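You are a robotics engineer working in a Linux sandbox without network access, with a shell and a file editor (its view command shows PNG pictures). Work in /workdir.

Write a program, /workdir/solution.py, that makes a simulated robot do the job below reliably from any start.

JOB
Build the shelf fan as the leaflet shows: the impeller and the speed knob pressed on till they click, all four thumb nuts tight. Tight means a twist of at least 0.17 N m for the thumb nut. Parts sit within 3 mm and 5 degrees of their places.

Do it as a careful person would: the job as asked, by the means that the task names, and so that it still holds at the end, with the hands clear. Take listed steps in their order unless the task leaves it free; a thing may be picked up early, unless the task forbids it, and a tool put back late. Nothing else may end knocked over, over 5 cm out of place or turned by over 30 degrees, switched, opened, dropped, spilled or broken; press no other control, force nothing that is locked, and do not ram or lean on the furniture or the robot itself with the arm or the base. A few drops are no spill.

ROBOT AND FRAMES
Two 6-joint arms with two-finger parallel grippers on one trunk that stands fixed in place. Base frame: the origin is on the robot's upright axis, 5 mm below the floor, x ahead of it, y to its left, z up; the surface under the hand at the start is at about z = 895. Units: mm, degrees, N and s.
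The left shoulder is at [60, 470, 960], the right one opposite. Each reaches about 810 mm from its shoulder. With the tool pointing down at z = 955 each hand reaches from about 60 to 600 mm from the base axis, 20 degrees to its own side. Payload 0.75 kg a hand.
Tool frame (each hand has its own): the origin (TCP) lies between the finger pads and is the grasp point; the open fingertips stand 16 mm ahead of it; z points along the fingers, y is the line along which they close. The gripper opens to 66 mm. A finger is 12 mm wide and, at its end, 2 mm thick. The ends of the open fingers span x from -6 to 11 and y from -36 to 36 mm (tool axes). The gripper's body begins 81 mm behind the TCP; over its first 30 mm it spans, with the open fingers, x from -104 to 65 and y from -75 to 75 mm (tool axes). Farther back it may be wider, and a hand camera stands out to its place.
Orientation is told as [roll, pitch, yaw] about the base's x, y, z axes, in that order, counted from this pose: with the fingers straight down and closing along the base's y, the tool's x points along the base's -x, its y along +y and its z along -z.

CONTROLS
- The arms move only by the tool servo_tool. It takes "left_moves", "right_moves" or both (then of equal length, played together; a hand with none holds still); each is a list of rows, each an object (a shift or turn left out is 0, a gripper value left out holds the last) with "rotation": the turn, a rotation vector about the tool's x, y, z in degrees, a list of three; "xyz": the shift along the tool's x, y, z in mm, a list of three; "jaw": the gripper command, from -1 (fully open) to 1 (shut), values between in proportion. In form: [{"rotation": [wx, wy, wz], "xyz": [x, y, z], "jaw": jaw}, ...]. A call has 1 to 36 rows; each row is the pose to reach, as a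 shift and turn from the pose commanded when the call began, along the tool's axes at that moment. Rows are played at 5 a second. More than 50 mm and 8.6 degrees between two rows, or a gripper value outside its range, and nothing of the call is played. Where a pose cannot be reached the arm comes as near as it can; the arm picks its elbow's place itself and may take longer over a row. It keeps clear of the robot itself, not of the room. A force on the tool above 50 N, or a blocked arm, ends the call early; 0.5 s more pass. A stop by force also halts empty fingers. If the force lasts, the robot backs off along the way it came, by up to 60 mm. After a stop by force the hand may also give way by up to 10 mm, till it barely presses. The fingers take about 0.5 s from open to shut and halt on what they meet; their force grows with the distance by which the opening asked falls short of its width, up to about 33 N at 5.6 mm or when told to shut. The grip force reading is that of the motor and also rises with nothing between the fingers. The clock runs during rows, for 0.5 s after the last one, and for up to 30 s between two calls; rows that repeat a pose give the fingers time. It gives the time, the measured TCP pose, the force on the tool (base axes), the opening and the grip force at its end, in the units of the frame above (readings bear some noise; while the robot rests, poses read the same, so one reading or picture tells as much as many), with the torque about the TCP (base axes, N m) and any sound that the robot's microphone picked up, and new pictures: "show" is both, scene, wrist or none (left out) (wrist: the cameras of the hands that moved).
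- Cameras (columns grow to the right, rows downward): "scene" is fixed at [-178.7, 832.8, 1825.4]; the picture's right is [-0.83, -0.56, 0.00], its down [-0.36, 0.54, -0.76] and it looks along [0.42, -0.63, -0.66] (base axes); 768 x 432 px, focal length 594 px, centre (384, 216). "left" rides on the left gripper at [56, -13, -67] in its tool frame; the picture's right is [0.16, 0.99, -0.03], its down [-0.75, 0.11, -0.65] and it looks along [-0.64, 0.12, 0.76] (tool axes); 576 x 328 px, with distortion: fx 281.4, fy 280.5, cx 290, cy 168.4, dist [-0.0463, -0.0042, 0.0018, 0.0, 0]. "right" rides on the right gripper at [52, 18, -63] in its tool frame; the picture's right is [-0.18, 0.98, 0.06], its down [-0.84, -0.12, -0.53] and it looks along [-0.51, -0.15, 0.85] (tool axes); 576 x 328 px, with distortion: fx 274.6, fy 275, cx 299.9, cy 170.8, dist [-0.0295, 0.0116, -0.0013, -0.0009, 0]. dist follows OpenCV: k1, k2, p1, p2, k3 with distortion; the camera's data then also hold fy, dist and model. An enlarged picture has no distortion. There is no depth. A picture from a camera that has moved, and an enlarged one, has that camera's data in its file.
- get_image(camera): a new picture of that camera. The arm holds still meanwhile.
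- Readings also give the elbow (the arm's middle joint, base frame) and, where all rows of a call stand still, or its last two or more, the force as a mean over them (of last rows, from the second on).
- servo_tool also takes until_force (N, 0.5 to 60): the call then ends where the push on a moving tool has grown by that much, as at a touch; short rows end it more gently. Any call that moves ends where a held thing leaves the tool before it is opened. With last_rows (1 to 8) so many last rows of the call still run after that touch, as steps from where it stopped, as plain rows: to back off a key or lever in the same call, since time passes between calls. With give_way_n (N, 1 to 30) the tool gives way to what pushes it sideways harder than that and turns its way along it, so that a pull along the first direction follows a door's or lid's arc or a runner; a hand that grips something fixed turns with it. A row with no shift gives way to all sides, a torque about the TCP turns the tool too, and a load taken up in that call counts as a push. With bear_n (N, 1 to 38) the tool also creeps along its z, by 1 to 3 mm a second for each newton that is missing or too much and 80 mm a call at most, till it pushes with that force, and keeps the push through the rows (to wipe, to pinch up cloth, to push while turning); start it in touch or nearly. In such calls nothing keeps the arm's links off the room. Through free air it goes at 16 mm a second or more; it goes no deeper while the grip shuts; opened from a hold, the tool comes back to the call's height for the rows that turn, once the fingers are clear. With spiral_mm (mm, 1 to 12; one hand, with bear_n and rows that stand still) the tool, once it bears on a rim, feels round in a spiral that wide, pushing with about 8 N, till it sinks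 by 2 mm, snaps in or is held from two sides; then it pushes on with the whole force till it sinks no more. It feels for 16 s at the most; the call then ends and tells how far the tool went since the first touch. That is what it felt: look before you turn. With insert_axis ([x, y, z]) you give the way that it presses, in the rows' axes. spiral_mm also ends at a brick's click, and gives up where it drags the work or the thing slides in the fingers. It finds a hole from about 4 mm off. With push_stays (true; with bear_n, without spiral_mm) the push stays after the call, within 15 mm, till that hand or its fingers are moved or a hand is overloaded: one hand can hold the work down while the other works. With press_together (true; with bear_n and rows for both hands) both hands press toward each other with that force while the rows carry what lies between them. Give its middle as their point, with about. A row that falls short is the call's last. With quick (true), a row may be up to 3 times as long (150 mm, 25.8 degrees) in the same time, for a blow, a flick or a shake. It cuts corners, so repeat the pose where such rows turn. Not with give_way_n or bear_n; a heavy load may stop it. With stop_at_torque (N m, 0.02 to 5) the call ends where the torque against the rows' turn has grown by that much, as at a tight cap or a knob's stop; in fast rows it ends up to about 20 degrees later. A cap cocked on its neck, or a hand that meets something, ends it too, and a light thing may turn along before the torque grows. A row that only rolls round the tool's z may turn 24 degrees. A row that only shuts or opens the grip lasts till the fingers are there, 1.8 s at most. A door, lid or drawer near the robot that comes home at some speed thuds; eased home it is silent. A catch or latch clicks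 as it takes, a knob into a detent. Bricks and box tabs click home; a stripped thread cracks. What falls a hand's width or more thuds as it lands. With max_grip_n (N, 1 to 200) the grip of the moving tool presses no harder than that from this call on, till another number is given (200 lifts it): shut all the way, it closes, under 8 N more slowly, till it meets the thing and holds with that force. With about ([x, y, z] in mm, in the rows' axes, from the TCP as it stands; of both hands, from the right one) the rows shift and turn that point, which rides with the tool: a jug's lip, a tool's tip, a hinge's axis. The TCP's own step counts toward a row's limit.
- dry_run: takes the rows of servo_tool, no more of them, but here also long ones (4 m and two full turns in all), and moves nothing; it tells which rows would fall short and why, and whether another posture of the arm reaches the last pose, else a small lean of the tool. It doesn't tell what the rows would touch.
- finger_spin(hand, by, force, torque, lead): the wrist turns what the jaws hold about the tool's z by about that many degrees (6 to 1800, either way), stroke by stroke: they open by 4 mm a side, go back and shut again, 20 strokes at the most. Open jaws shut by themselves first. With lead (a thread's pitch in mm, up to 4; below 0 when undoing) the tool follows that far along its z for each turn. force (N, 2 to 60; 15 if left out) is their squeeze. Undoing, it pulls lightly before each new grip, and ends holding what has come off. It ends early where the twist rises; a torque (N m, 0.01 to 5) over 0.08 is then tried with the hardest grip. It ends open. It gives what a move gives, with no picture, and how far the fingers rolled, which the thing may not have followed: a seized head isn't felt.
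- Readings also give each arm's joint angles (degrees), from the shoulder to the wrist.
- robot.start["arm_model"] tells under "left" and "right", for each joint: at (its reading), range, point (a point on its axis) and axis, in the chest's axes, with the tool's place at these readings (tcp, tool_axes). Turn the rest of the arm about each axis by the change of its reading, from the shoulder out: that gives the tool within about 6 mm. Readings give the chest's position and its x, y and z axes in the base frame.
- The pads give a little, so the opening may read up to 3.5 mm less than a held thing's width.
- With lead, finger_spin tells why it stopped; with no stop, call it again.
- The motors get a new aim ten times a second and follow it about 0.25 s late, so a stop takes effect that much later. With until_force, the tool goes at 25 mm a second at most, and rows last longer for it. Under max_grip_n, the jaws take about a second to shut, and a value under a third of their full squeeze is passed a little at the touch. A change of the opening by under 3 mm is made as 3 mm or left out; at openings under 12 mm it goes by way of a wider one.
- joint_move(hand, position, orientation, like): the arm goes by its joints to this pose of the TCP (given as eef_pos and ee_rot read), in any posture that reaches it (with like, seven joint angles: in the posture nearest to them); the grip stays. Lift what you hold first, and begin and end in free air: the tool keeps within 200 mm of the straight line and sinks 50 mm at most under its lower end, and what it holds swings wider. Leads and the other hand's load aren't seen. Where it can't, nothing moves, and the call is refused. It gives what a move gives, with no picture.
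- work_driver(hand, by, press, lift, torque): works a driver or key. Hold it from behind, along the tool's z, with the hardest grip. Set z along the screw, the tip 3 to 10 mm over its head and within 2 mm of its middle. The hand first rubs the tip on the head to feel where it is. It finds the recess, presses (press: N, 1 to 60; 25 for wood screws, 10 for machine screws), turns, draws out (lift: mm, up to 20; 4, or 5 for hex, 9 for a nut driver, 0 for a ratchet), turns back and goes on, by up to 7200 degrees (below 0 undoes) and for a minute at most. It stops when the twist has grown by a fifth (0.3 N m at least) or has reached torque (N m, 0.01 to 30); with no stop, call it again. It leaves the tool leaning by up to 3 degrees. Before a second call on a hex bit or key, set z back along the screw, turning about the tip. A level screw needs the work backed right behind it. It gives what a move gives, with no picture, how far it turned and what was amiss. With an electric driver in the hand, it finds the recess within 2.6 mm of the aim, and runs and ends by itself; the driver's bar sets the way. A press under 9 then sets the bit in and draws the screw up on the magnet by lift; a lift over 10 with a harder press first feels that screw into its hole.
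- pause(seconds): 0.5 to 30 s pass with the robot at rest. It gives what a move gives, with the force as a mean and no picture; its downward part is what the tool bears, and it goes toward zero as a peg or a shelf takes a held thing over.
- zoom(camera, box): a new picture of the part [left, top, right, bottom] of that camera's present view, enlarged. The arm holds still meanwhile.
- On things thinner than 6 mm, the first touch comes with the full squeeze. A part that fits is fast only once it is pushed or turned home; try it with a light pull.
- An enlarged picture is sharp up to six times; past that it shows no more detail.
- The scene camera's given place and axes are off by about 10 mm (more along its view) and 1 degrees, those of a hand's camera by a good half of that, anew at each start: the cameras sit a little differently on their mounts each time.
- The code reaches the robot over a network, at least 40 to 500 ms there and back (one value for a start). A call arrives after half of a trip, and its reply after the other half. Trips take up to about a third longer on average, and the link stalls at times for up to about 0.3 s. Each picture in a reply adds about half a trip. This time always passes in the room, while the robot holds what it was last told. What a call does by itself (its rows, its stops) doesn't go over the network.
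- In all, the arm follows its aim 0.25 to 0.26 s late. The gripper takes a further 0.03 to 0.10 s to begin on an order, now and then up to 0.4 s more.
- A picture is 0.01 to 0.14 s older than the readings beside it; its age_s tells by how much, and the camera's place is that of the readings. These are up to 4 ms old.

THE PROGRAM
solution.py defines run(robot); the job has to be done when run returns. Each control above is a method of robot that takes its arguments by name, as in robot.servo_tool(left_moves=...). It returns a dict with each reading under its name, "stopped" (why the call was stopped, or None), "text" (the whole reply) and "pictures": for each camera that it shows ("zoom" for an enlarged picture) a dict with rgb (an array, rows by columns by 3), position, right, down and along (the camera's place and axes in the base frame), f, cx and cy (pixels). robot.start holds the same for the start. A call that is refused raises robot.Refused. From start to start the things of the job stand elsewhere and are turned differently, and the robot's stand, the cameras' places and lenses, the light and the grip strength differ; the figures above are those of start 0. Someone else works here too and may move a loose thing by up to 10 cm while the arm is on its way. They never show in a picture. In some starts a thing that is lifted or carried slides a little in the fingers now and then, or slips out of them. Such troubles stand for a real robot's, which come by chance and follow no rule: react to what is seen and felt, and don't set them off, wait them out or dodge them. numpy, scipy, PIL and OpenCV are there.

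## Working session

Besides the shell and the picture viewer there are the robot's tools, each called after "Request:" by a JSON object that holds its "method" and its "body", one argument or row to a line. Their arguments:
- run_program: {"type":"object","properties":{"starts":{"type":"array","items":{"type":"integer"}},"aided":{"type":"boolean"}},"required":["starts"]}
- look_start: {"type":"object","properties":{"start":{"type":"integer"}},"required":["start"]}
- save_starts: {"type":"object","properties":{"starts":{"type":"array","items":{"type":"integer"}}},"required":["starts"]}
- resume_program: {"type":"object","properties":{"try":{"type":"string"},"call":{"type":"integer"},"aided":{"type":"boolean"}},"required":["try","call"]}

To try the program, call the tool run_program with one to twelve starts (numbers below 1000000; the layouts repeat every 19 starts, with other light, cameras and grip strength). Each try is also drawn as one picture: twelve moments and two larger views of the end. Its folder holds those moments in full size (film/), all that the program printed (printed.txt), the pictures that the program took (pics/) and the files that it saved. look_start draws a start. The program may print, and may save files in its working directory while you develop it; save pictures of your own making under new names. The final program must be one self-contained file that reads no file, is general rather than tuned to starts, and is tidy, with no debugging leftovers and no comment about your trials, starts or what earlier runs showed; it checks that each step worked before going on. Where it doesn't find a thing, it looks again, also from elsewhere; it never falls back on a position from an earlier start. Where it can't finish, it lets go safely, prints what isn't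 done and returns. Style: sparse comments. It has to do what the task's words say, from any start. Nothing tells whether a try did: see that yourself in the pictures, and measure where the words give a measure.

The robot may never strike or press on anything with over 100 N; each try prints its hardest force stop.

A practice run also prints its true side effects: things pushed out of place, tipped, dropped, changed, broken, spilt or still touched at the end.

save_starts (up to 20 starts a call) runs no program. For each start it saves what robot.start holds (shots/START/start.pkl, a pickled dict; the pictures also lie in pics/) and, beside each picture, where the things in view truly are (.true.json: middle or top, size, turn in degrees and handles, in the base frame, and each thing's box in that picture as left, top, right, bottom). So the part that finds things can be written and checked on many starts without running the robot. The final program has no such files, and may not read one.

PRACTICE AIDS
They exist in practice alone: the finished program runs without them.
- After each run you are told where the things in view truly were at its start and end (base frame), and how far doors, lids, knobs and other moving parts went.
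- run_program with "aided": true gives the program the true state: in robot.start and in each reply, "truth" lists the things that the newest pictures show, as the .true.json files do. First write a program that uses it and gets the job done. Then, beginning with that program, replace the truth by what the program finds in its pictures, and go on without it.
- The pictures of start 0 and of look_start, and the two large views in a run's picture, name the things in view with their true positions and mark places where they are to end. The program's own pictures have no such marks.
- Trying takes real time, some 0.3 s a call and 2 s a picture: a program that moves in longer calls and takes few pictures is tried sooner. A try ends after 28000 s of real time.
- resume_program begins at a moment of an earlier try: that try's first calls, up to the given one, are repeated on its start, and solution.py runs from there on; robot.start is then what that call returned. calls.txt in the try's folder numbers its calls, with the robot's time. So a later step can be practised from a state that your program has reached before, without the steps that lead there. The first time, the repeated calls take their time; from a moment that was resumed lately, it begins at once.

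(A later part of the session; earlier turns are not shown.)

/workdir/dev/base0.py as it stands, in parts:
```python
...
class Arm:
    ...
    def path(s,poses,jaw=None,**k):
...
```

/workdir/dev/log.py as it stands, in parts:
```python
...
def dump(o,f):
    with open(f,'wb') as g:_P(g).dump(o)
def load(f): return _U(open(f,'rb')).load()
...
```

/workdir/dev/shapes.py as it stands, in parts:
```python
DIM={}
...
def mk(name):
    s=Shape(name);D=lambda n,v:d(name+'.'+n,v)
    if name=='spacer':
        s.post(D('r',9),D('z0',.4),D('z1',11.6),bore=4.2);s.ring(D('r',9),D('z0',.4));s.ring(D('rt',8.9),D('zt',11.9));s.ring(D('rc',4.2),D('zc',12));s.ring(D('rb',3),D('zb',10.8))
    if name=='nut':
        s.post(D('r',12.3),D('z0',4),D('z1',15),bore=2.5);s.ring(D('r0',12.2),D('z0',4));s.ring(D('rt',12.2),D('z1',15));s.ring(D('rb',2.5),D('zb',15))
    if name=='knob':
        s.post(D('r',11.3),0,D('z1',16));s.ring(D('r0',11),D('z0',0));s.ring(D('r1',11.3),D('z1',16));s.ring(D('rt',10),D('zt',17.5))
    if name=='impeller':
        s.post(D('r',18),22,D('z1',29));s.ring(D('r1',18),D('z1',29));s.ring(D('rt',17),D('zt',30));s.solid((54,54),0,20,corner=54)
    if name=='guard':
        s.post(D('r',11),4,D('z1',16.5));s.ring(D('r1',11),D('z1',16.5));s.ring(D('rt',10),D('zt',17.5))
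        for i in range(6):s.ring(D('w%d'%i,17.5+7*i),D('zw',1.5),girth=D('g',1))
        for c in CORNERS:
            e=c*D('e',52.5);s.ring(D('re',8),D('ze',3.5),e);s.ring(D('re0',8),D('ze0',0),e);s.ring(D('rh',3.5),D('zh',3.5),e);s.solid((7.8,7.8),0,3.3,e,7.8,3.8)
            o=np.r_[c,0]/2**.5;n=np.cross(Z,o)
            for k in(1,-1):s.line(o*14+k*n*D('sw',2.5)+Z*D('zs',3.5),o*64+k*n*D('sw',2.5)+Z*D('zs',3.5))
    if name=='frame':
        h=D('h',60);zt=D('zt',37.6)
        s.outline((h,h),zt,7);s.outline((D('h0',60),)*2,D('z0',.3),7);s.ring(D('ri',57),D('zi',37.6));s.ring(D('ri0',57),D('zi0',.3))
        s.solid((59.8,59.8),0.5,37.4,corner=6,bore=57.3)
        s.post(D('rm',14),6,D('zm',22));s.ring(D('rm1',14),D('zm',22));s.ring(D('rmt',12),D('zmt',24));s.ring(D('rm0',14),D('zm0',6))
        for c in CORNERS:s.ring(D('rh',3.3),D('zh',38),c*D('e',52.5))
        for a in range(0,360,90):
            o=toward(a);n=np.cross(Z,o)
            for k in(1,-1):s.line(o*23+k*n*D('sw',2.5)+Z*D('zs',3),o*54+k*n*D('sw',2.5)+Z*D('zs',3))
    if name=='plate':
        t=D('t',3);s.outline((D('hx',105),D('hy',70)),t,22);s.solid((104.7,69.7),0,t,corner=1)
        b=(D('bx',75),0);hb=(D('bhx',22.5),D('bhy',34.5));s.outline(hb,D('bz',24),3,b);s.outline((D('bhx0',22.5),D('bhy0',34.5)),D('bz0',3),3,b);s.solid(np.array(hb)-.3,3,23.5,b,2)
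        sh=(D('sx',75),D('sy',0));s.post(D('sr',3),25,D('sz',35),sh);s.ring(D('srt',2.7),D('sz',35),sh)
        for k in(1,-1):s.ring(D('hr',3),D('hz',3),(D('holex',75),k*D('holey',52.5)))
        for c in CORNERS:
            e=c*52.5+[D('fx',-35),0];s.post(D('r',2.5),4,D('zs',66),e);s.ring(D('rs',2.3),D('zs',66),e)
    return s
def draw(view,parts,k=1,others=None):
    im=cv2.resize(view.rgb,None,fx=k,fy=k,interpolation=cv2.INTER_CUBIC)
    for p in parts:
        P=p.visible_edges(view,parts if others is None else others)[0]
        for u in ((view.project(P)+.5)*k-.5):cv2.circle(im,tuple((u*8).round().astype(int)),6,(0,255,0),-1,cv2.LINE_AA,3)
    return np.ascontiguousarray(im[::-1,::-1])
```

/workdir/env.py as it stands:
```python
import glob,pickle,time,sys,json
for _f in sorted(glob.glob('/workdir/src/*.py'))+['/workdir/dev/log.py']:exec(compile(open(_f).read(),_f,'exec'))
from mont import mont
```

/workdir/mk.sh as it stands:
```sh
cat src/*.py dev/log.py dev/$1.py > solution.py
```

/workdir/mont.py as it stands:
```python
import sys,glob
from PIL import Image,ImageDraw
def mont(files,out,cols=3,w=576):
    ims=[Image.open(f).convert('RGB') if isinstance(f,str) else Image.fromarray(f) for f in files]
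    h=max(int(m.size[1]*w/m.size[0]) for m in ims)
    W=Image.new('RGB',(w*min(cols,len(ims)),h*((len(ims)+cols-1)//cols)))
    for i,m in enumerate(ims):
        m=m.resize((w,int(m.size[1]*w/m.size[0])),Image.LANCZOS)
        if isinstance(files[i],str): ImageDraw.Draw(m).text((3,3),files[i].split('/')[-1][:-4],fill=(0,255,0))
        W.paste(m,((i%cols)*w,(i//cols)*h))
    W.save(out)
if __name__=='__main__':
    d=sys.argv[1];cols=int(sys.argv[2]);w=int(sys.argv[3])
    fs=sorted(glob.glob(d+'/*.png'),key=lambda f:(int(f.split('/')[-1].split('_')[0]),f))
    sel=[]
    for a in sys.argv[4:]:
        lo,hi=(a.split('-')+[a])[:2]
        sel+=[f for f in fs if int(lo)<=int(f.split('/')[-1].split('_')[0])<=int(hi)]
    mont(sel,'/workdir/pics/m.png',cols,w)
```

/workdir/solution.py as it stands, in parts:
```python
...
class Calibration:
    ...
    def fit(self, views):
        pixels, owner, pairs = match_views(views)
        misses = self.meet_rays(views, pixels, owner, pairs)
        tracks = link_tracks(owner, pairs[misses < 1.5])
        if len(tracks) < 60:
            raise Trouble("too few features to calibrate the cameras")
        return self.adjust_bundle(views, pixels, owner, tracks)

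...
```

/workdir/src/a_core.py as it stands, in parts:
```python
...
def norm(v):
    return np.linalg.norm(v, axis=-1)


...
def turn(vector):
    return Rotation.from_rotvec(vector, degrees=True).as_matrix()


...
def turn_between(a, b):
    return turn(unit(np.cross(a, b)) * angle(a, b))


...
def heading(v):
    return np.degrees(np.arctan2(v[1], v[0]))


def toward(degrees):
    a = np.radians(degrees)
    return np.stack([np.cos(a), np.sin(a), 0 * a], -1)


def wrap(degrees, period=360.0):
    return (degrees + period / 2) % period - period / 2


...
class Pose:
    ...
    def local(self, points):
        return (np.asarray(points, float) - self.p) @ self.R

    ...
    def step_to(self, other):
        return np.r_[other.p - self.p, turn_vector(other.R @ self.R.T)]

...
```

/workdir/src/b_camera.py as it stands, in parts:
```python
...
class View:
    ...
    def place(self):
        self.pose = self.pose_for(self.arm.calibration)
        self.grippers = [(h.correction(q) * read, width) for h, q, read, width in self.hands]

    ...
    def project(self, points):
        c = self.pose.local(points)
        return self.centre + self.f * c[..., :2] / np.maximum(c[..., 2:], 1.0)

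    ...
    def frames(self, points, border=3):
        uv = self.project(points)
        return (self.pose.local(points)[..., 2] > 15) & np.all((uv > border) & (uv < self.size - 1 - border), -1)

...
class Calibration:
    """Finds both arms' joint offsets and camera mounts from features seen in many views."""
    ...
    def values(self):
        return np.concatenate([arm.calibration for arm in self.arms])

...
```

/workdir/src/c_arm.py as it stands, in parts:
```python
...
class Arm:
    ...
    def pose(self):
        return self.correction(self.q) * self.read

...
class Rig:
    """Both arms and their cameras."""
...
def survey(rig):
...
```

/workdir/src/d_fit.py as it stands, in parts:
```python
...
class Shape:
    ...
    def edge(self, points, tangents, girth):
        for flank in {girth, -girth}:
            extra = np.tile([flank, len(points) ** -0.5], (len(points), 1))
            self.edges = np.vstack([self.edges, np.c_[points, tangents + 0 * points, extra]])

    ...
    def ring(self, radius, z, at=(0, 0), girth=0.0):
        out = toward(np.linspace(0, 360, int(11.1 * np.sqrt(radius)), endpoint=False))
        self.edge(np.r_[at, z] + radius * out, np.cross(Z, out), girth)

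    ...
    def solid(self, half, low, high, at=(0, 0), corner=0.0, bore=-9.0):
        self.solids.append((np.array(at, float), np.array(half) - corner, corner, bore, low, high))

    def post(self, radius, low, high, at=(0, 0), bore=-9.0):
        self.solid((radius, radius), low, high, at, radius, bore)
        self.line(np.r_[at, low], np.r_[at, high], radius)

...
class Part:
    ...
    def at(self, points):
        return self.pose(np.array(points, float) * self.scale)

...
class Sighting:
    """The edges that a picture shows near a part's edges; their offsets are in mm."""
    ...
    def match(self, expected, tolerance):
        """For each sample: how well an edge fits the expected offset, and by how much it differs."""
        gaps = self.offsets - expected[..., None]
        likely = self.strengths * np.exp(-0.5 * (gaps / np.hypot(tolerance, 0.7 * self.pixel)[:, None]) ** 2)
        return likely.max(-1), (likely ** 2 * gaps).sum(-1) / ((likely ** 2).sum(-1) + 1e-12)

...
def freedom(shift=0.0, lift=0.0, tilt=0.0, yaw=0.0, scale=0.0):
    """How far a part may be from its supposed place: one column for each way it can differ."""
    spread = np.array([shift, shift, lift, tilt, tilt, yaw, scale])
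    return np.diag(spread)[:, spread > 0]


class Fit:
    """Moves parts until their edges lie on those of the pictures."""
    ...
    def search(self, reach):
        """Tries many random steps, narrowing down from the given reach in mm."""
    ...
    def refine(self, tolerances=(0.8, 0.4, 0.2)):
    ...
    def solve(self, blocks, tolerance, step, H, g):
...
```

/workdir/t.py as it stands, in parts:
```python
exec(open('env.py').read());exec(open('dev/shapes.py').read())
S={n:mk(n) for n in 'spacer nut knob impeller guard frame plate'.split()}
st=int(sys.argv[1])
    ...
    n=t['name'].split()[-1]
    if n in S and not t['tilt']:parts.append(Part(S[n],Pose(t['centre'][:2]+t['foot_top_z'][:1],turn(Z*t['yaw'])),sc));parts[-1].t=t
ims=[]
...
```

View /workdir/pics/m.png

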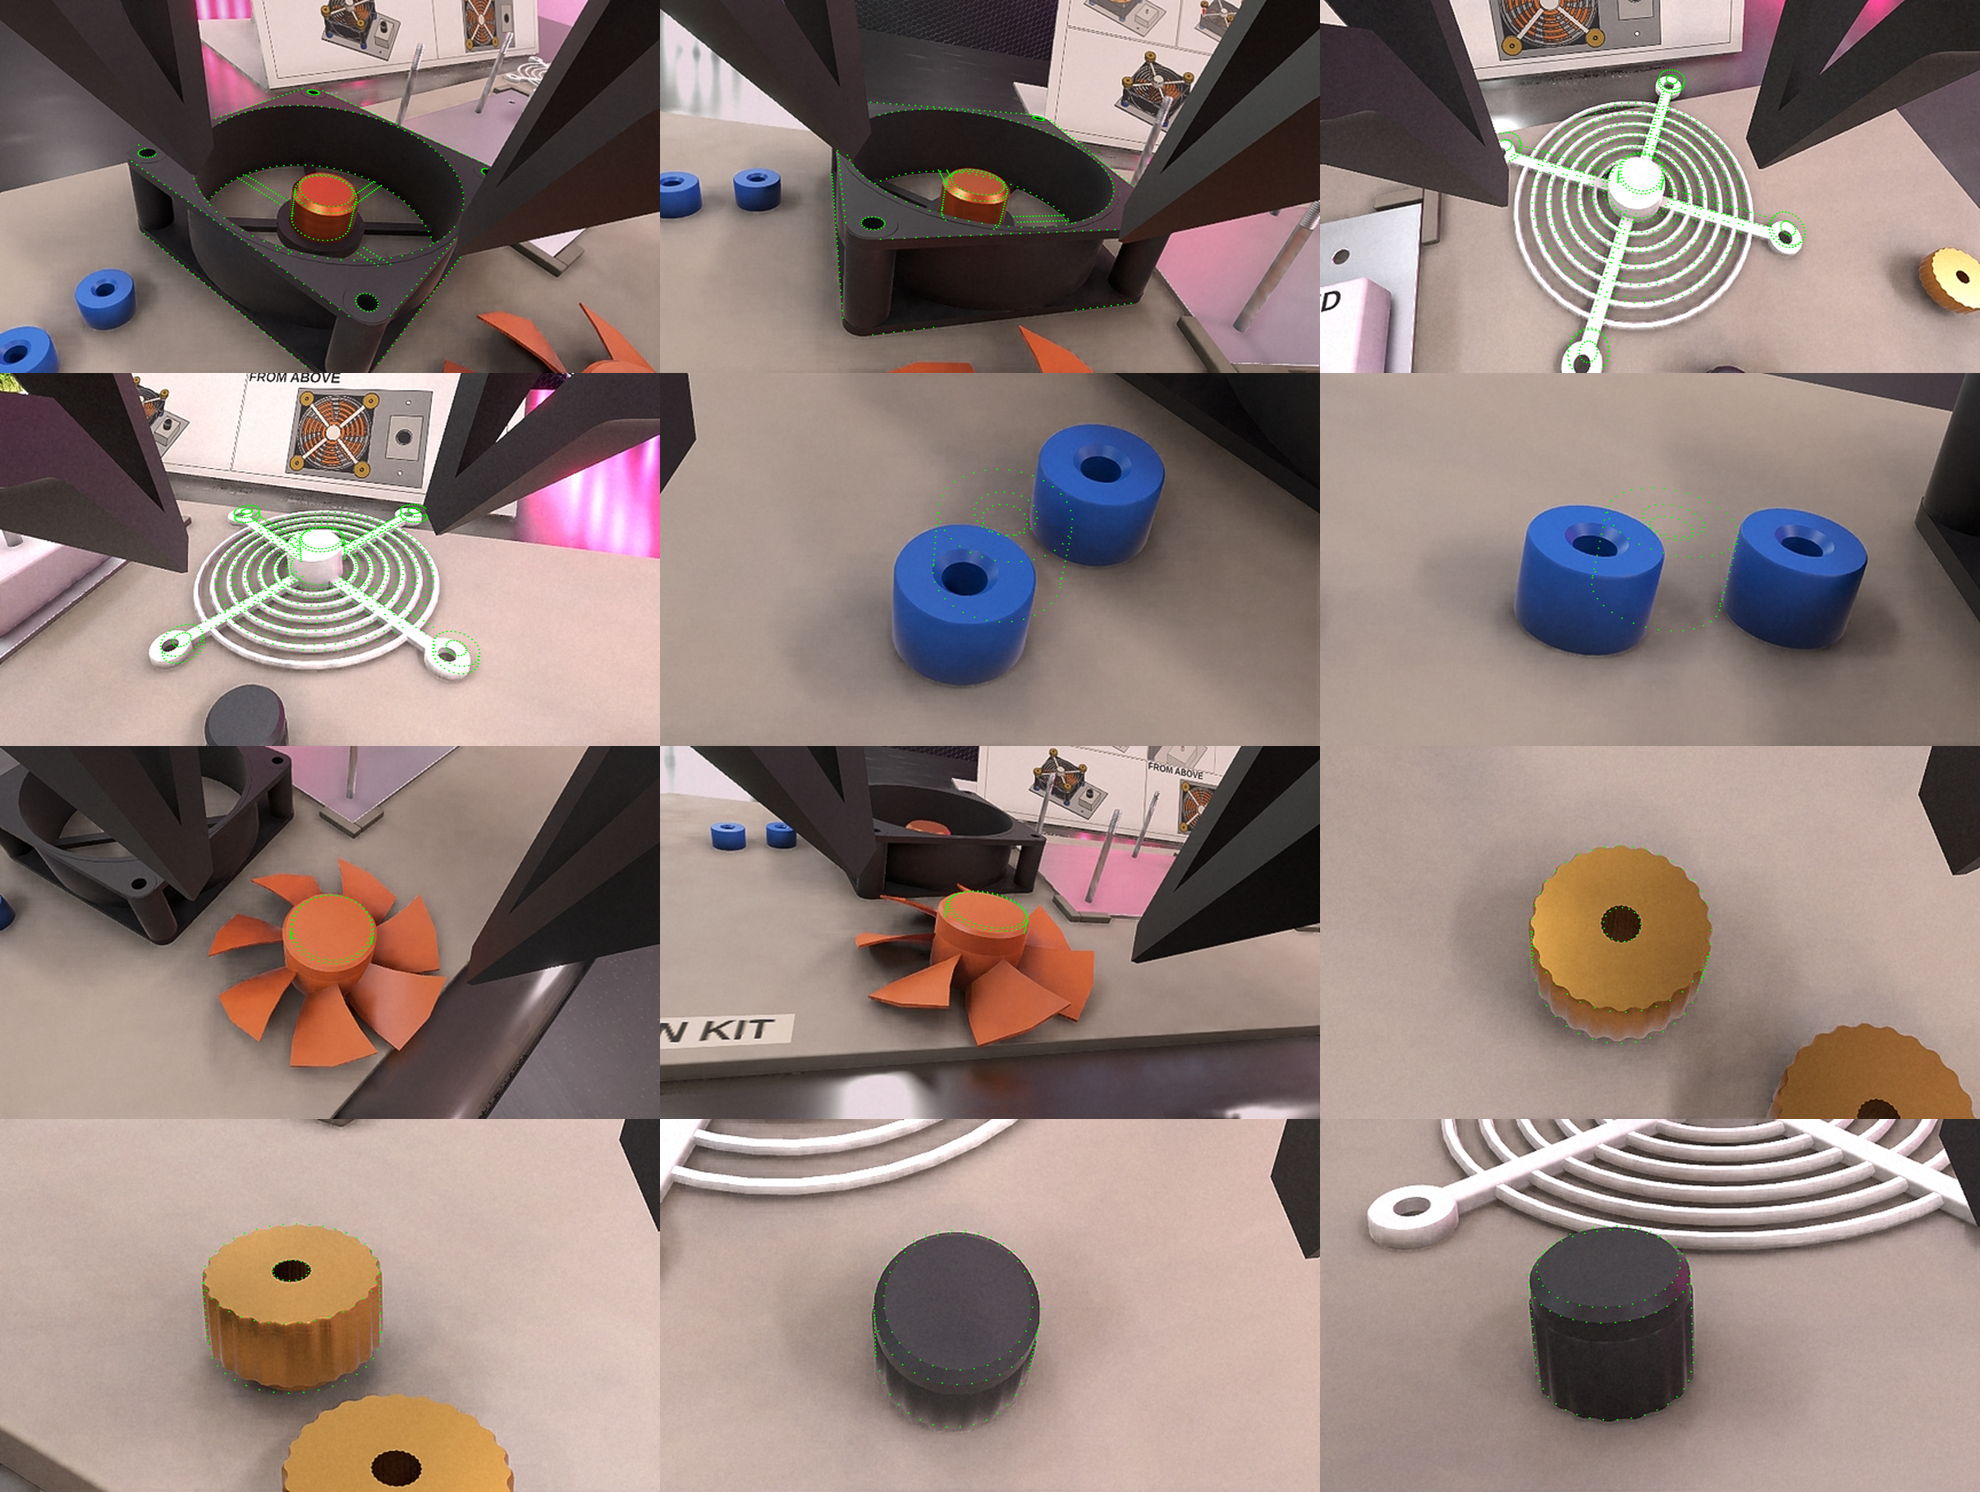

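```bash
cd /workdir && python3 - <<'E'
p='dev/shapes.py';s=open(p).read()
s=s.replace("for a in range(0,360,90)","for a in range(45,360,90)").replace("range(6):s.ring(D('w%d'%i,17.5+7*i)","range(7):s.ring(D('w%d'%i,16+6.5*i)").replace("D('r',18),22,D('z1',29));s.ring(D('r1',18),D('z1',29))","D('r',19),22,D('z1',28));s.ring(D('r1',19),D('z1',28))").replace("D('z0',4),D('z1',15)","D('z0',5),D('z1',15)")
open(p,'w').write(s)
E
cat > dims.py <<'E'
exec(open('env.py').read());exec(open('dev/shapes.py').read())
import os
if os.path.exists('dims.json'):DIM.update(json.load(open('dims.json')))
NAMES='spacer nut knob impeller guard frame plate'.split()
S={n:mk(n) for n in NAMES}
def flat_free(parts,centre):
    F=np.zeros((len(parts),7,4+3*len(parts)))
    for i,p in enumerate(parts):
        o=p.pose.p-centre
        F[i,2,0]=3;F[i,6,1]=.01;F[i,3,2]=.5;F[i,2,2]=np.radians(.5)*o[1];F[i,4,3]=.5;F[i,2,3]=-np.radians(.5)*o[0]
        F[i,0,4+3*i]=F[i,1,5+3*i]=2;F[i,5,6+3*i]=1
    return F.reshape(-1,F.shape[2])
def prep(f):
    D=load(f);rig=D['rig']
    for a in rig.arms:a.calibration*=0
    V=D['views']+[s[1] for s in D['shots']];Zs=[s[2] for s in D['shots']]
    for v in V:v.place()
    cal=Calibration(rig.arms);cal.fit(V)
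    for v in Zs:v.place()
    bt=[t for t in D['T'] if t['name'].endswith('board')][0];sc=bt['size'][0]/760
    parts=[]
    for t in D['T']:
        n=t['name'].split()[-1]
        if n in S and not t['tilt']:parts.append(Part(S[n],Pose(t['centre'][:2]+t['foot_top_z'][:1],turn(Z*t['yaw'])),sc));parts[-1].t=t
    ok=[]
    for p in parts:
        vs=[s[2] for s in D['shots'] if s[0] is p.t];p0=p.pose
        if not vs:continue
        near=sorted([v for v in V if v.frames(p.middle)],key=lambda v:norm(v.pose.p-p.middle))[:8]
        Fit([p],freedom(4,2,0,1),near,parts).search(9)
        f=Fit([p],freedom(1.5,1,0,1),vs,parts).search(4).refine();p.p0=p0
        if f.quality>.25 and p.t['foot_top_z'][0]>bt['foot_top_z'][0]+4:ok.append(p)
        else:print('skip',p.shape.name,p0.step_to(p.pose),round(f.quality,2))
    A=np.array([np.r_[p.pose.p[:2],1] for p in ok]);c=np.linalg.lstsq(A,[p.pose.p[2] for p in ok],rcond=None)[0]
    for p,a in zip(ok,A):p.pose=Pose(np.r_[a[:2],a@c],turn_between(Z,np.r_[-c[:2],1])@p.pose.R)
    return dict(parts=ok,all=parts,V=V,Z=Zs,cal=cal,sc=sc,shots=D['shots'])
if __name__=='__main__':
    R=[prep(f) for f in sys.argv[1:]]
    for it,tol in enumerate((.8,.6,.5,.4,.3,.25,.2,.2)):
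        for r in R:
            F=flat_free(r['parts'],np.array([500,0,0]))
            f=Fit(r['parts'],F,r['Z'],r['all'],r['cal']).refine((tol,));r['f']=f
            print(it,round(f.quality,3),round(r['parts'][0].scale/r['sc'],4),f.wobble.std(0),end=' | ')
        print()
        for n in NAMES:
            keys=[k for k in DIM if k.startswith(n+'.')];base=mk(n);dE=[]
            for k in keys:
                DIM[k]+=1e-7;dE.append((mk(n).edges-base.edges)/1e-7);DIM[k]-=1e-7
            dE=np.array(dE);dE[np.abs(dE)>100]=0;H=np.eye(len(keys))*8;g=np.zeros(len(keys))
            for r in R:
                for p in r['parts']:
                    if p.shape.name!=n:continue
                    for v,w in zip(r['Z'],r['f'].wobble):
                        s=Sighting(v,p,r['all'],2.5)
                        if not len(s.weights):continue
                        fits,gaps=s.match(s.by_view*Fit.VIEW_SPREAD@w,tol);wt=s.weights*fits/(fits+.25)/(.1**2+(.8*s.pixel)**2)
                        e=base.edges[s.index];out=(s.points-p.at(e[:,:3]))/np.where(e[:,6:7]==0,1,e[:,6:7])
                        J=((dE[:,s.index,:3]@p.pose.R.T*p.scale+dE[:,s.index,6:7]*out)*s.by_part[:,:3]).sum(-1).T
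                        H+=J.T@(J*wt[:,None]);g+=J.T@(wt*gaps)
            for k in ('plate.hx','frame.zh','nut.z1'):
                if k in keys:H[keys.index(k),keys.index(k)]+=1e9*(k!='plate.hx')
            for k,x in zip(keys,np.linalg.solve(H,g)):DIM[k]+=x
            S[n].__dict__.update(mk(n).__dict__)
            if it==7:print(n,' '.join('%s=%.2f'%(k.split('.')[1],DIM[k]) for k in keys))
    json.dump(DIM,open('dims.json','w'))
    for r in R:
        print(r['cal'].values.reshape(2,-1),r['parts'][0].pose.axis*57.3)
    ims=[]
    for n in NAMES:
        for r in R[:2]:
            p=[p for p in r['parts'] if p.shape.name==n][:1]
            if p:ims+=[draw(s[2],p,2,r['all']) for s in r['shots'] if s[0] is p[0].t][-1-(len(ims)%2):][:1]
    mont(ims,'pics/m.png',3,660)
    dump(R,'R.pkl')
E
sed -i 's/for flank in {girth, -girth}:/for flank in sorted({girth, -girth}):/' src/d_fit.py
time python3 dims.py runs/010_start{7,0,5,18}/data.pkl
```

```text
skip spacer [-5.    6.64 -1.99  0.    0.   -0.4 ] 0.73
skip nut [2.54 1.36 0.74 0.   0.   0.31] 0.65
skip spacer [-1.24 -1.28  0.33  0.    0.    0.63] 0.76
skip spacer [0. 0. 0. 0. 0. 0.] 0.0
skip spacer [ 1.66 -3.78  1.16  0.    0.   -1.03] 0.75
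skip knob [-1.53 -3.27  0.42  0.    0.   -0.19] 0.58
0 0.583 0.9997 [1.02 0.87 1.22 0.61 0.82 0.75] | 0 0.588 0.9996 [0.66 0.72 0.84 0.5  0.78 0.7 ] | 0 0.579 0.9973 [0.92 1.26 0.8  0.7  0.5  0.85] | 0 0.609 0.9976 [1.1  1.01 1.05 0.56 0.54 0.64] | 
1 0.599 1.0002 [0.69 0.62 0.78 0.6  0.65 0.48] | 1 0.612 0.9999 [0.54 0.52 0.68 0.4  0.49 0.63] | 1 0.604 0.9976 [0.75 1.08 0.6  0.57 0.41 0.66] | 1 0.639 0.9982 [0.78 0.87 0.91 0.5  0.42 0.41] | 
2 0.599 1.001 [0.58 0.59 0.64 0.55 0.62 0.4 ] | 2 0.614 1.0003 [0.48 0.5  0.6  0.38 0.38 0.59] | 2 0.606 0.9979 [0.71 1.   0.5  0.5  0.41 0.63] | 2 0.64 0.9986 [0.68 0.8  0.87 0.47 0.38 0.33] | 
3 0.593 1.0013 [0.51 0.62 0.55 0.54 0.6  0.4 ] | 3 0.606 1.0005 [0.47 0.47 0.56 0.36 0.34 0.56] | 3 0.599 0.9982 [0.68 0.94 0.44 0.47 0.43 0.58] | 3 0.633 0.9987 [0.6  0.71 0.76 0.43 0.37 0.32] | 
4 0.582 1.0013 [0.5  0.65 0.53 0.55 0.62 0.45] | 4 0.598 1.0005 [0.46 0.5  0.49 0.33 0.3  0.51] | 4 0.589 0.9983 [0.67 0.87 0.41 0.46 0.43 0.53] | 4 0.623 0.9988 [0.54 0.68 0.67 0.4  0.37 0.3 ] | 
5 0.577 1.0012 [0.5  0.66 0.55 0.55 0.61 0.47] | 5 0.599 1.0005 [0.46 0.53 0.47 0.34 0.26 0.46] | 5 0.588 0.9982 [0.65 0.78 0.39 0.43 0.41 0.5 ] | 5 0.622 0.9988 [0.51 0.62 0.62 0.38 0.35 0.28] | 
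6 0.57 1.0011 [0.51 0.66 0.56 0.54 0.61 0.44] | 6 0.595 1.0005 [0.46 0.53 0.45 0.33 0.24 0.43] | 6 0.582 0.9981 [0.63 0.72 0.37 0.42 0.41 0.47] | 6 0.616 0.9988 [0.5  0.58 0.57 0.37 0.34 0.29] | 
7 0.575 1.0012 [0.51 0.67 0.52 0.52 0.66 0.43] | 7 0.599 1.0004 [0.44 0.57 0.42 0.35 0.24 0.4 ] | 7 0.587 0.9981 [0.63 0.68 0.36 0.43 0.4  0.47] | 7 0.621 0.9988 [0.5  0.58 0.56 0.37 0.36 0.3 ] | 
spacer r=8.90 z0=0.09 z1=11.60 rt=8.77 zt=11.92 rc=4.12 zc=12.00 rb=2.85 zb=10.88
nut r=12.41 z0=5.02 z1=15.00 r0=12.07 rt=12.06 rb=2.62 zb=15.04
knob r=11.37 z1=15.87 r0=11.28 z0=0.06 r1=11.21 rt=9.83 zt=17.35
impeller r=20.36 z1=28.47 r1=20.45 rt=19.12 zt=30.03
guard r=13.57 z1=17.17 r1=12.41 rt=12.41 zt=17.17 w0=17.77 zw=2.22 g=0.85 w1=22.00 w2=27.84 w3=35.22 w4=42.81 w5=49.09 w6=55.97 e=52.58 re=7.65 ze=3.49 re0=7.84 ze0=-0.51 rh=3.08 zh=3.55 sw=3.00 zs=3.04
frame h=60.14 zt=37.47 h0=60.00 z0=0.12 ri=56.83 zi=37.88 ri0=56.92 zi0=-0.06 rm=15.21 zm=22.08 rm1=15.58 rmt=13.01 zmt=24.47 rm0=15.32 zm0=5.72 rh=3.07 zh=38.00 e=52.57 sw=2.99 zs=3.67
plate t=2.35 hx=104.79 hy=69.87 bx=73.65 bhx=22.60 bhy=31.99 bz=25.82 bhx0=23.82 bhy0=35.38 bz0=2.81 sx=73.39 sy=-0.07 sr=2.92 sz=37.01 srt=3.19 hr=2.92 hz=2.42 holex=73.22 holey=52.07 fx=-34.72 r=2.33 zs=66.26 rs=1.07
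[[  0.53   0.38  -0.21  -3.25   2.17   1.81  -0.05   0.09   0.09   0.05   1.33  -5.74  -9.35   0.09   0.17   0.15]
 [  0.24   0.13   0.56   0.81  -0.89  -0.39  -0.13   0.01  -0.04  -0.06   7.75   3.78 -14.3    0.     0.37   0.22]] [ 0.14 -0.08 57.3 ]
[[-0.04 -0.03  0.09 -1.07  0.34 -2.53 -0.02  0.   -0.04  0.06 -7.33 -1.94 -3.96 -0.14 -0.12  0.01]
 [ 0.12  0.29 -0.57  0.6  -0.78 -2.96 -0.07 -0.01  0.03  0.05 -3.36 -0.97 -2.86 -0.    0.08  0.07]] [-0.1   0.06 57.3 ]
[[-1.23  0.05 -0.23  3.51  1.08  2.71 -0.02 -0.02  0.03 -0.    2.73  0.46 -7.14  0.29 -0.31 -0.32]
 [-0.12 -0.01 -0.04  0.08  0.5  -1.68 -0.01  0.07  0.02 -0.    5.7  -1.24 -4.67  0.15  0.31  0.16]] [-0.03 -0.04 57.3 ]
[[-1.13  0.05 -0.3   3.86  0.14  2.29 -0.01 -0.08 -0.06 -0.06 -2.99 -1.4   2.77  0.05  0.23  0.17]
 [ 0.07  0.15 -0.45 -1.07  1.2   2.43 -0.02  0.02  0.09  0.04  0.73 -2.12 -7.34 -0.47 -0.27 -0.2 ]] [-0.11 -0.04 57.3 ]
real	1m38.608s
user	2m11.746s
sys	0m1.418s
```

View /workdir/pics/m.png

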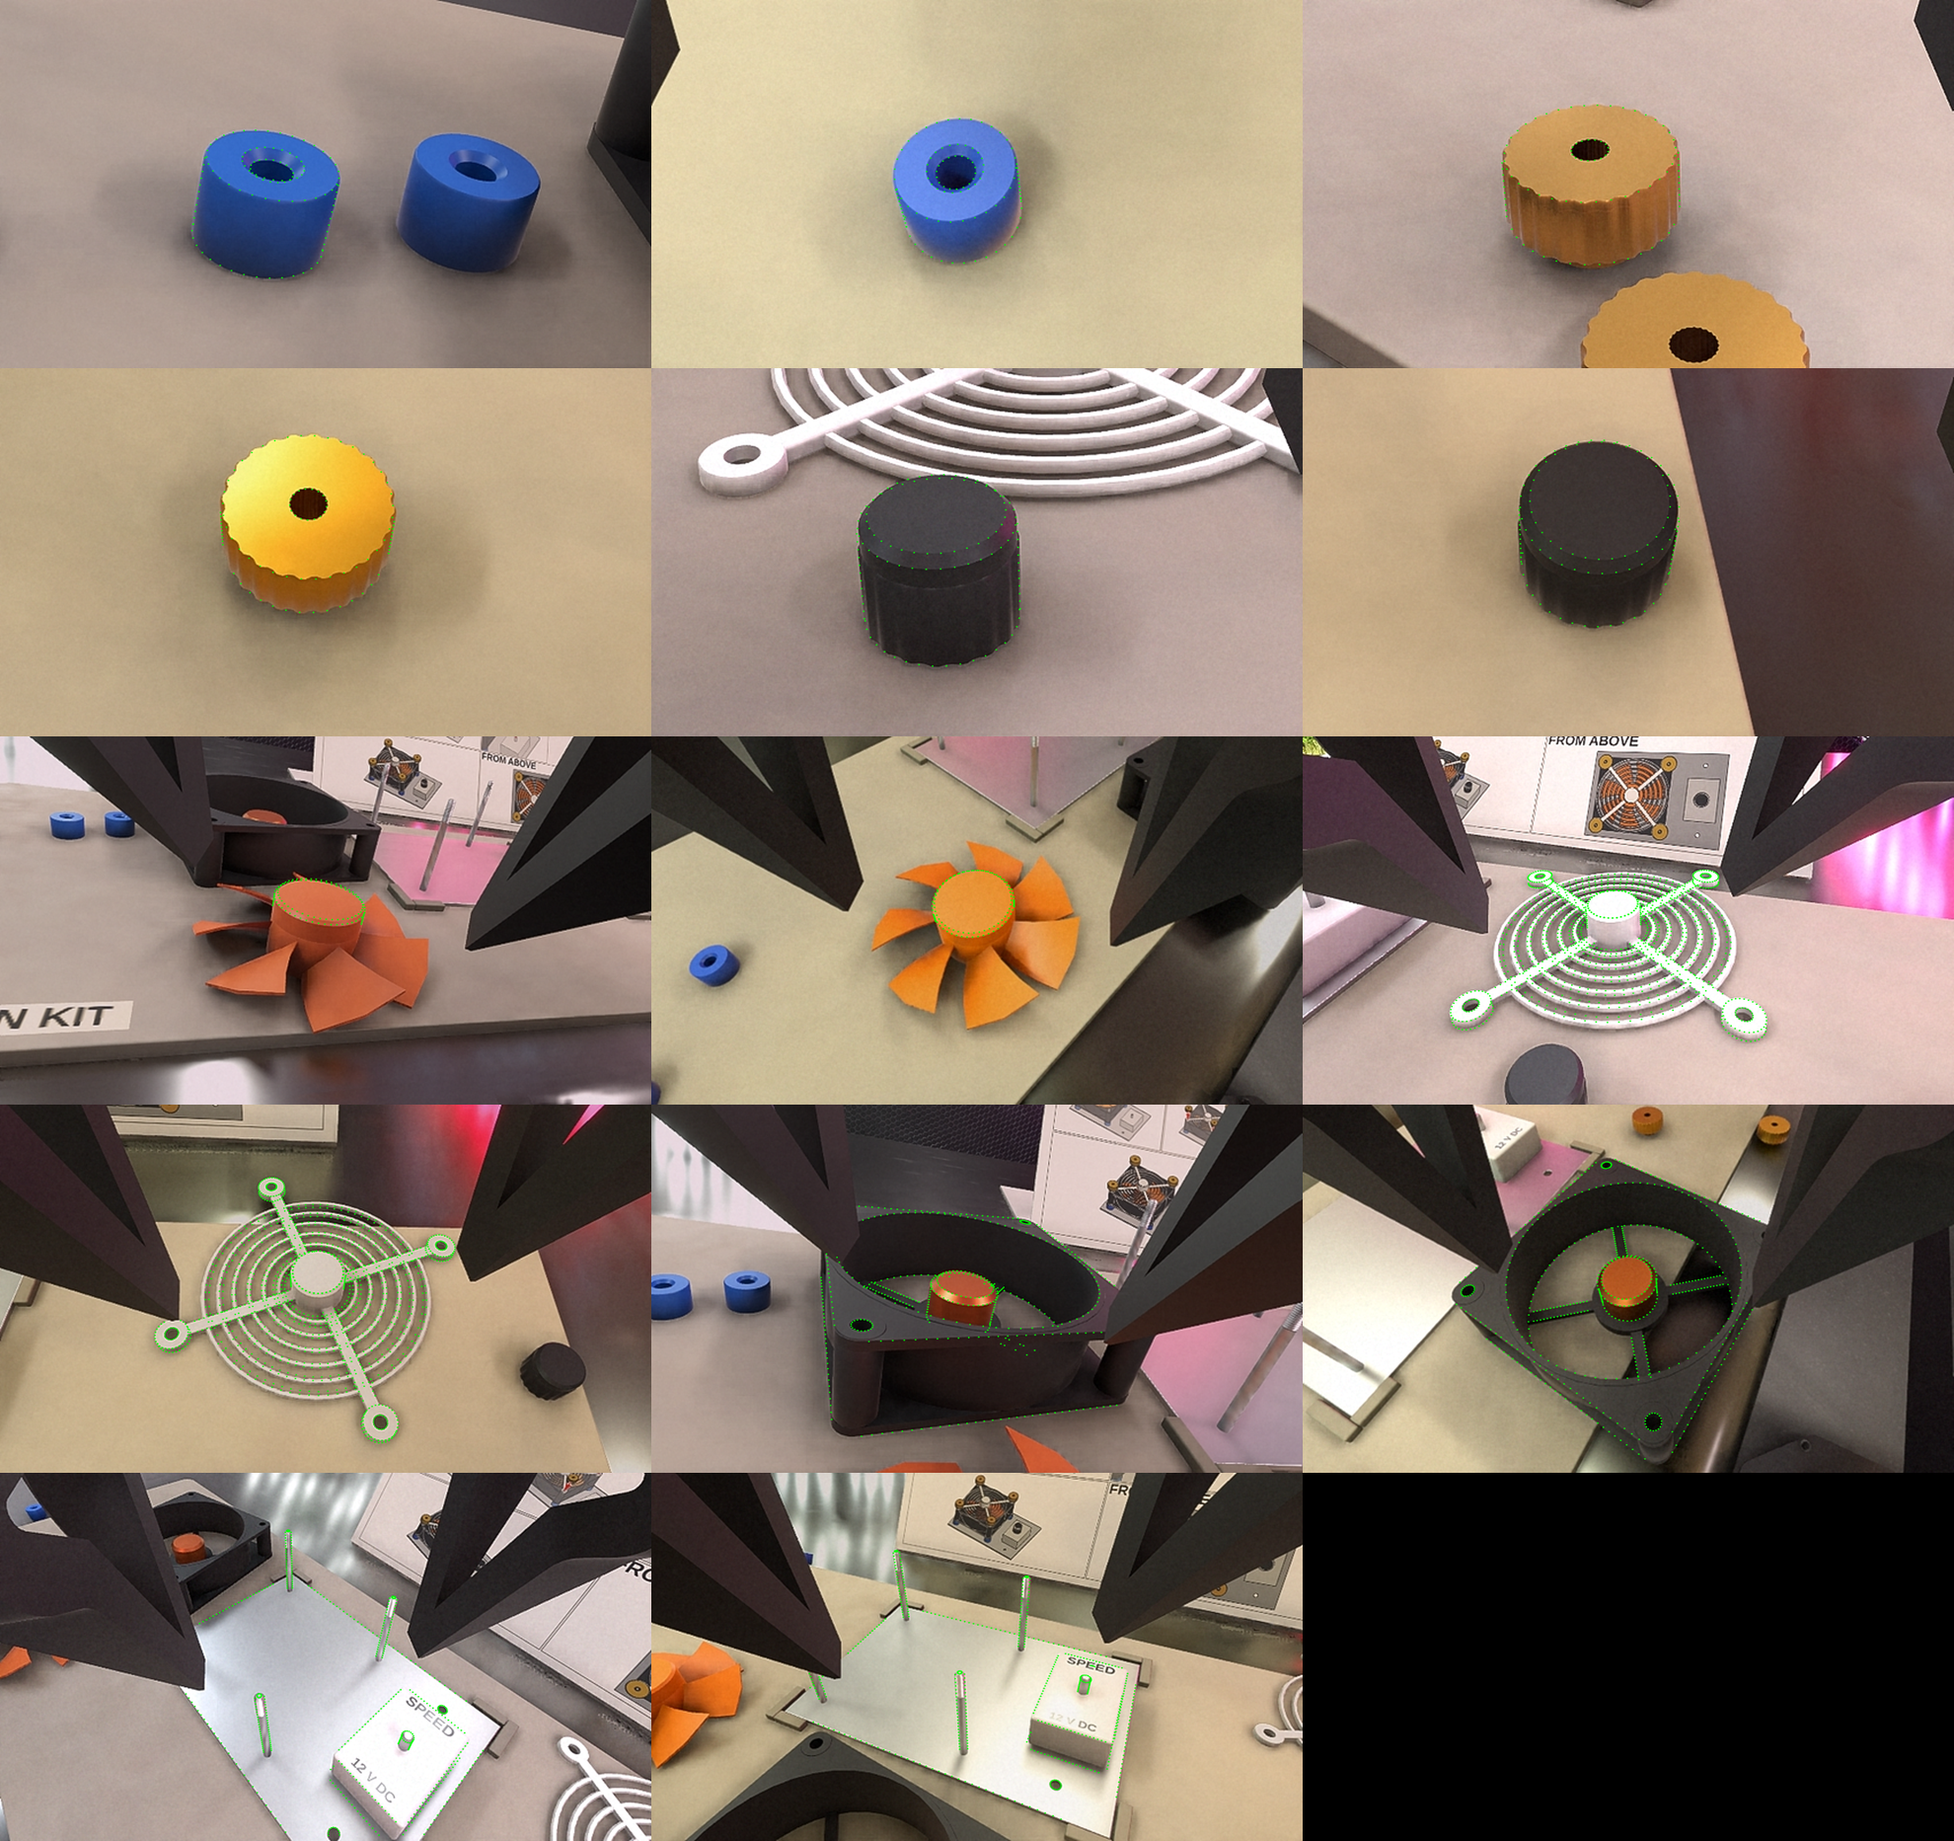

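```bash
cd /workdir && cat > t.py <<'E'
exec(open('env.py').read());exec(open('dev/shapes.py').read())
R=load('R.pkl');ims=[]
def ortho(v,p,z,x0,y0,w,k=8):
    g=np.stack(np.meshgrid(x0+np.arange(w*k)/k,y0+np.arange(w*k)/k),-1);P=p.at(np.dstack([g,np.full(g.shape[:2],z)]))
    im=cv2.remap(v.rgb,v.project(P).astype(np.float32),None,cv2.INTER_CUBIC);im[::10*k,::4]=(255,0,0);im[::4,::10*k]=(255,0,0);return im
r=R[0]
g=[p for p in r['parts'] if p.shape.name=='guard'][0];pl=[p for p in r['parts'] if p.shape.name=='plate'][0]
ims=[ortho([s[2] for s in r['shots'] if s[0] is g.t][0],g,2,-70,-40,80)]+[ortho(v,pl,26,30,-40,80) for v in [s[2] for s in r['shots'] if s[0] is pl.t][-2:]]
mont(ims,'pics/m.png',3,640)
for r in R:
  g=[p for p in r['parts'] if p.shape.name=='guard'][0]
  for v in [s[2] for s in r['shots'] if s[0] is g.t][:1]:
    a=heading(g.pose.local(v.pose.p));A=np.r_[a+np.arange(75,105),a-np.arange(75,105)];A=A[np.abs(wrap(A-45,90))>12];rr=np.arange(13,62,.1)
    P=g.at(rr[:,None,None]*toward(A)+Z*2);pr=cv2.remap(v.rgb.mean(2).astype(np.float32),v.project(P).astype(np.float32),None,cv2.INTER_CUBIC).mean(1);pr=gaussian_filter1d(pr,6)
    print(rr[(pr==maximum_filter(pr,35))])
E
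python3 t.py
```

```text
[13.  20.3 27.8 35.4 43.  50.6 58.3 61.9]
[13.  20.2 27.8 35.4 43.  50.7 58.4 61.9]
[13.  20.4 27.8 35.5 43.1 50.8 58.5 61.9]
[13.  20.3 27.9 35.5 43.2 50.8 58.5 61.9]
```

View /workdir/pics/m.png

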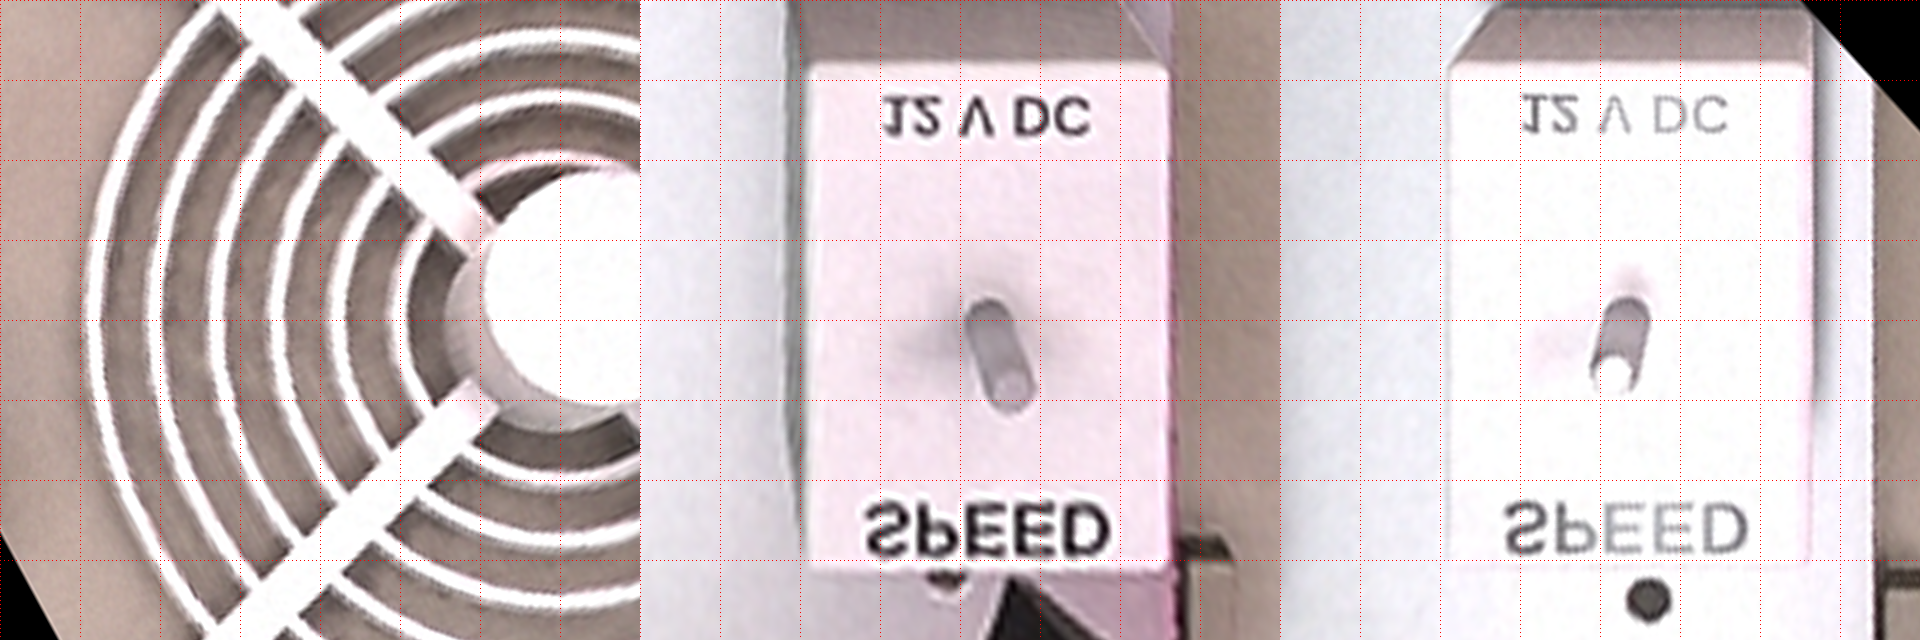

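```bash
cd /workdir && python3 - <<'E'
import json
p='dev/shapes.py';s=open(p).read()
s=s.replace("for i in range(7):s.ring(D('w%d'%i,16+6.5*i),D('zw',1.5),girth=D('g',1))","for i in (1,3,4,5):\n            for k in(1,-1):s.ring(D('w',20.2)+i*D('pitch',7.65)+k*D('gw',1),D('zw',2.2))")
s=s.replace("s.post(D('r',2.5),4,D('zs',66),e);s.ring(D('rs',2.3),D('zs',66),e)","s.post(D('r',2.5),4,63,e);s.ring(D('rs',2.3),D('zs',66),e)")
s=s.replace("s.solid((54,54),0,20,corner=54)","s.ring(D('r2',20.5),D('z2',21));s.solid((54,54),0,19,corner=54)")
open(p,'w').write(s)
D=json.load(open('dims.json'))
for k in ['w%d'%i for i in range(7)]+['g']:D.pop('guard.'+k)
D.update({'plate.bhx0':23,'plate.bhy0':32,'plate.bz0':2.4,'guard.r1':13.7,'guard.z1':16.3,'guard.zt':17.5,'plate.srt':2.6,'plate.sz':37.5})
json.dump(D,open('dims.json','w'))
E
python3 dims.py runs/010_start{7,0,5,18}/data.pkl | grep -v '^skip' | sed -n '8,15p'
cat > dev/m_survey.py <<'E'
def truths(robot):
    T={}
    for d in [robot.start]+[l[2] for l in robot.log]:
        for t in d.get('truth',[]):
            if 'size' in t and not any(k[0]==t['name'] and norm(np.array(k[1])-t['centre'])<8 for k in T):T[t['name'],tuple(t['centre'])]=t
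    return list(T.values())
def main(robot):
    rig=Rig(robot)
    views=survey(rig)
    dump(dict(rig=rig,views=views,T=truths(robot)),'data.pkl')
E
bash mk.sh m_survey
```

```text
7 0.624 1.0006 [0.54 0.7  0.58 0.51 0.66 0.43] | 7 0.642 0.9996 [0.42 0.6  0.4  0.33 0.25 0.42] | 7 0.627 0.9974 [0.68 0.59 0.37 0.43 0.43 0.45] | 7 0.667 0.9981 [0.49 0.55 0.51 0.39 0.37 0.33] | 
spacer r=8.91 z0=0.09 z1=11.60 rt=8.78 zt=11.92 rc=4.13 zc=12.01 rb=2.85 zb=10.89
nut r=12.42 z0=5.00 z1=15.00 r0=12.08 rt=12.07 rb=2.62 zb=15.03
knob r=11.40 z1=15.67 r0=11.33 z0=-0.13 r1=11.23 rt=9.85 zt=17.16
impeller r=20.46 z1=28.57 r1=20.50 rt=19.10 zt=30.12 r2=20.68 z2=20.25
guard r=13.57 z1=15.66 r1=13.64 rt=12.44 zt=17.15 zw=2.62 e=52.65 re=7.66 ze=3.42 re0=7.85 ze0=-0.61 rh=3.08 zh=3.48 sw=3.00 zs=2.97 w=20.06 pitch=7.60 gw=1.00
frame h=60.16 zt=37.50 h0=60.03 z0=0.13 ri=56.85 zi=37.91 ri0=56.94 zi0=-0.05 rm=15.22 zm=22.10 rm1=15.59 rmt=13.01 zmt=24.49 rm0=15.31 zm0=5.70 rh=3.07 zh=38.00 e=52.59 sw=2.99 zs=3.68
plate t=2.36 hx=104.82 hy=69.89 bx=73.53 bhx=22.62 bhy=32.01 bz=25.84 bhx0=23.87 bhy0=30.91 bz0=2.76 sx=73.29 sy=-0.08 sr=2.93 sz=38.69 srt=1.97 hr=2.92 hz=2.42 holex=73.13 holey=52.10 fx=-34.83 r=2.32 zs=66.32 rs=1.06
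```

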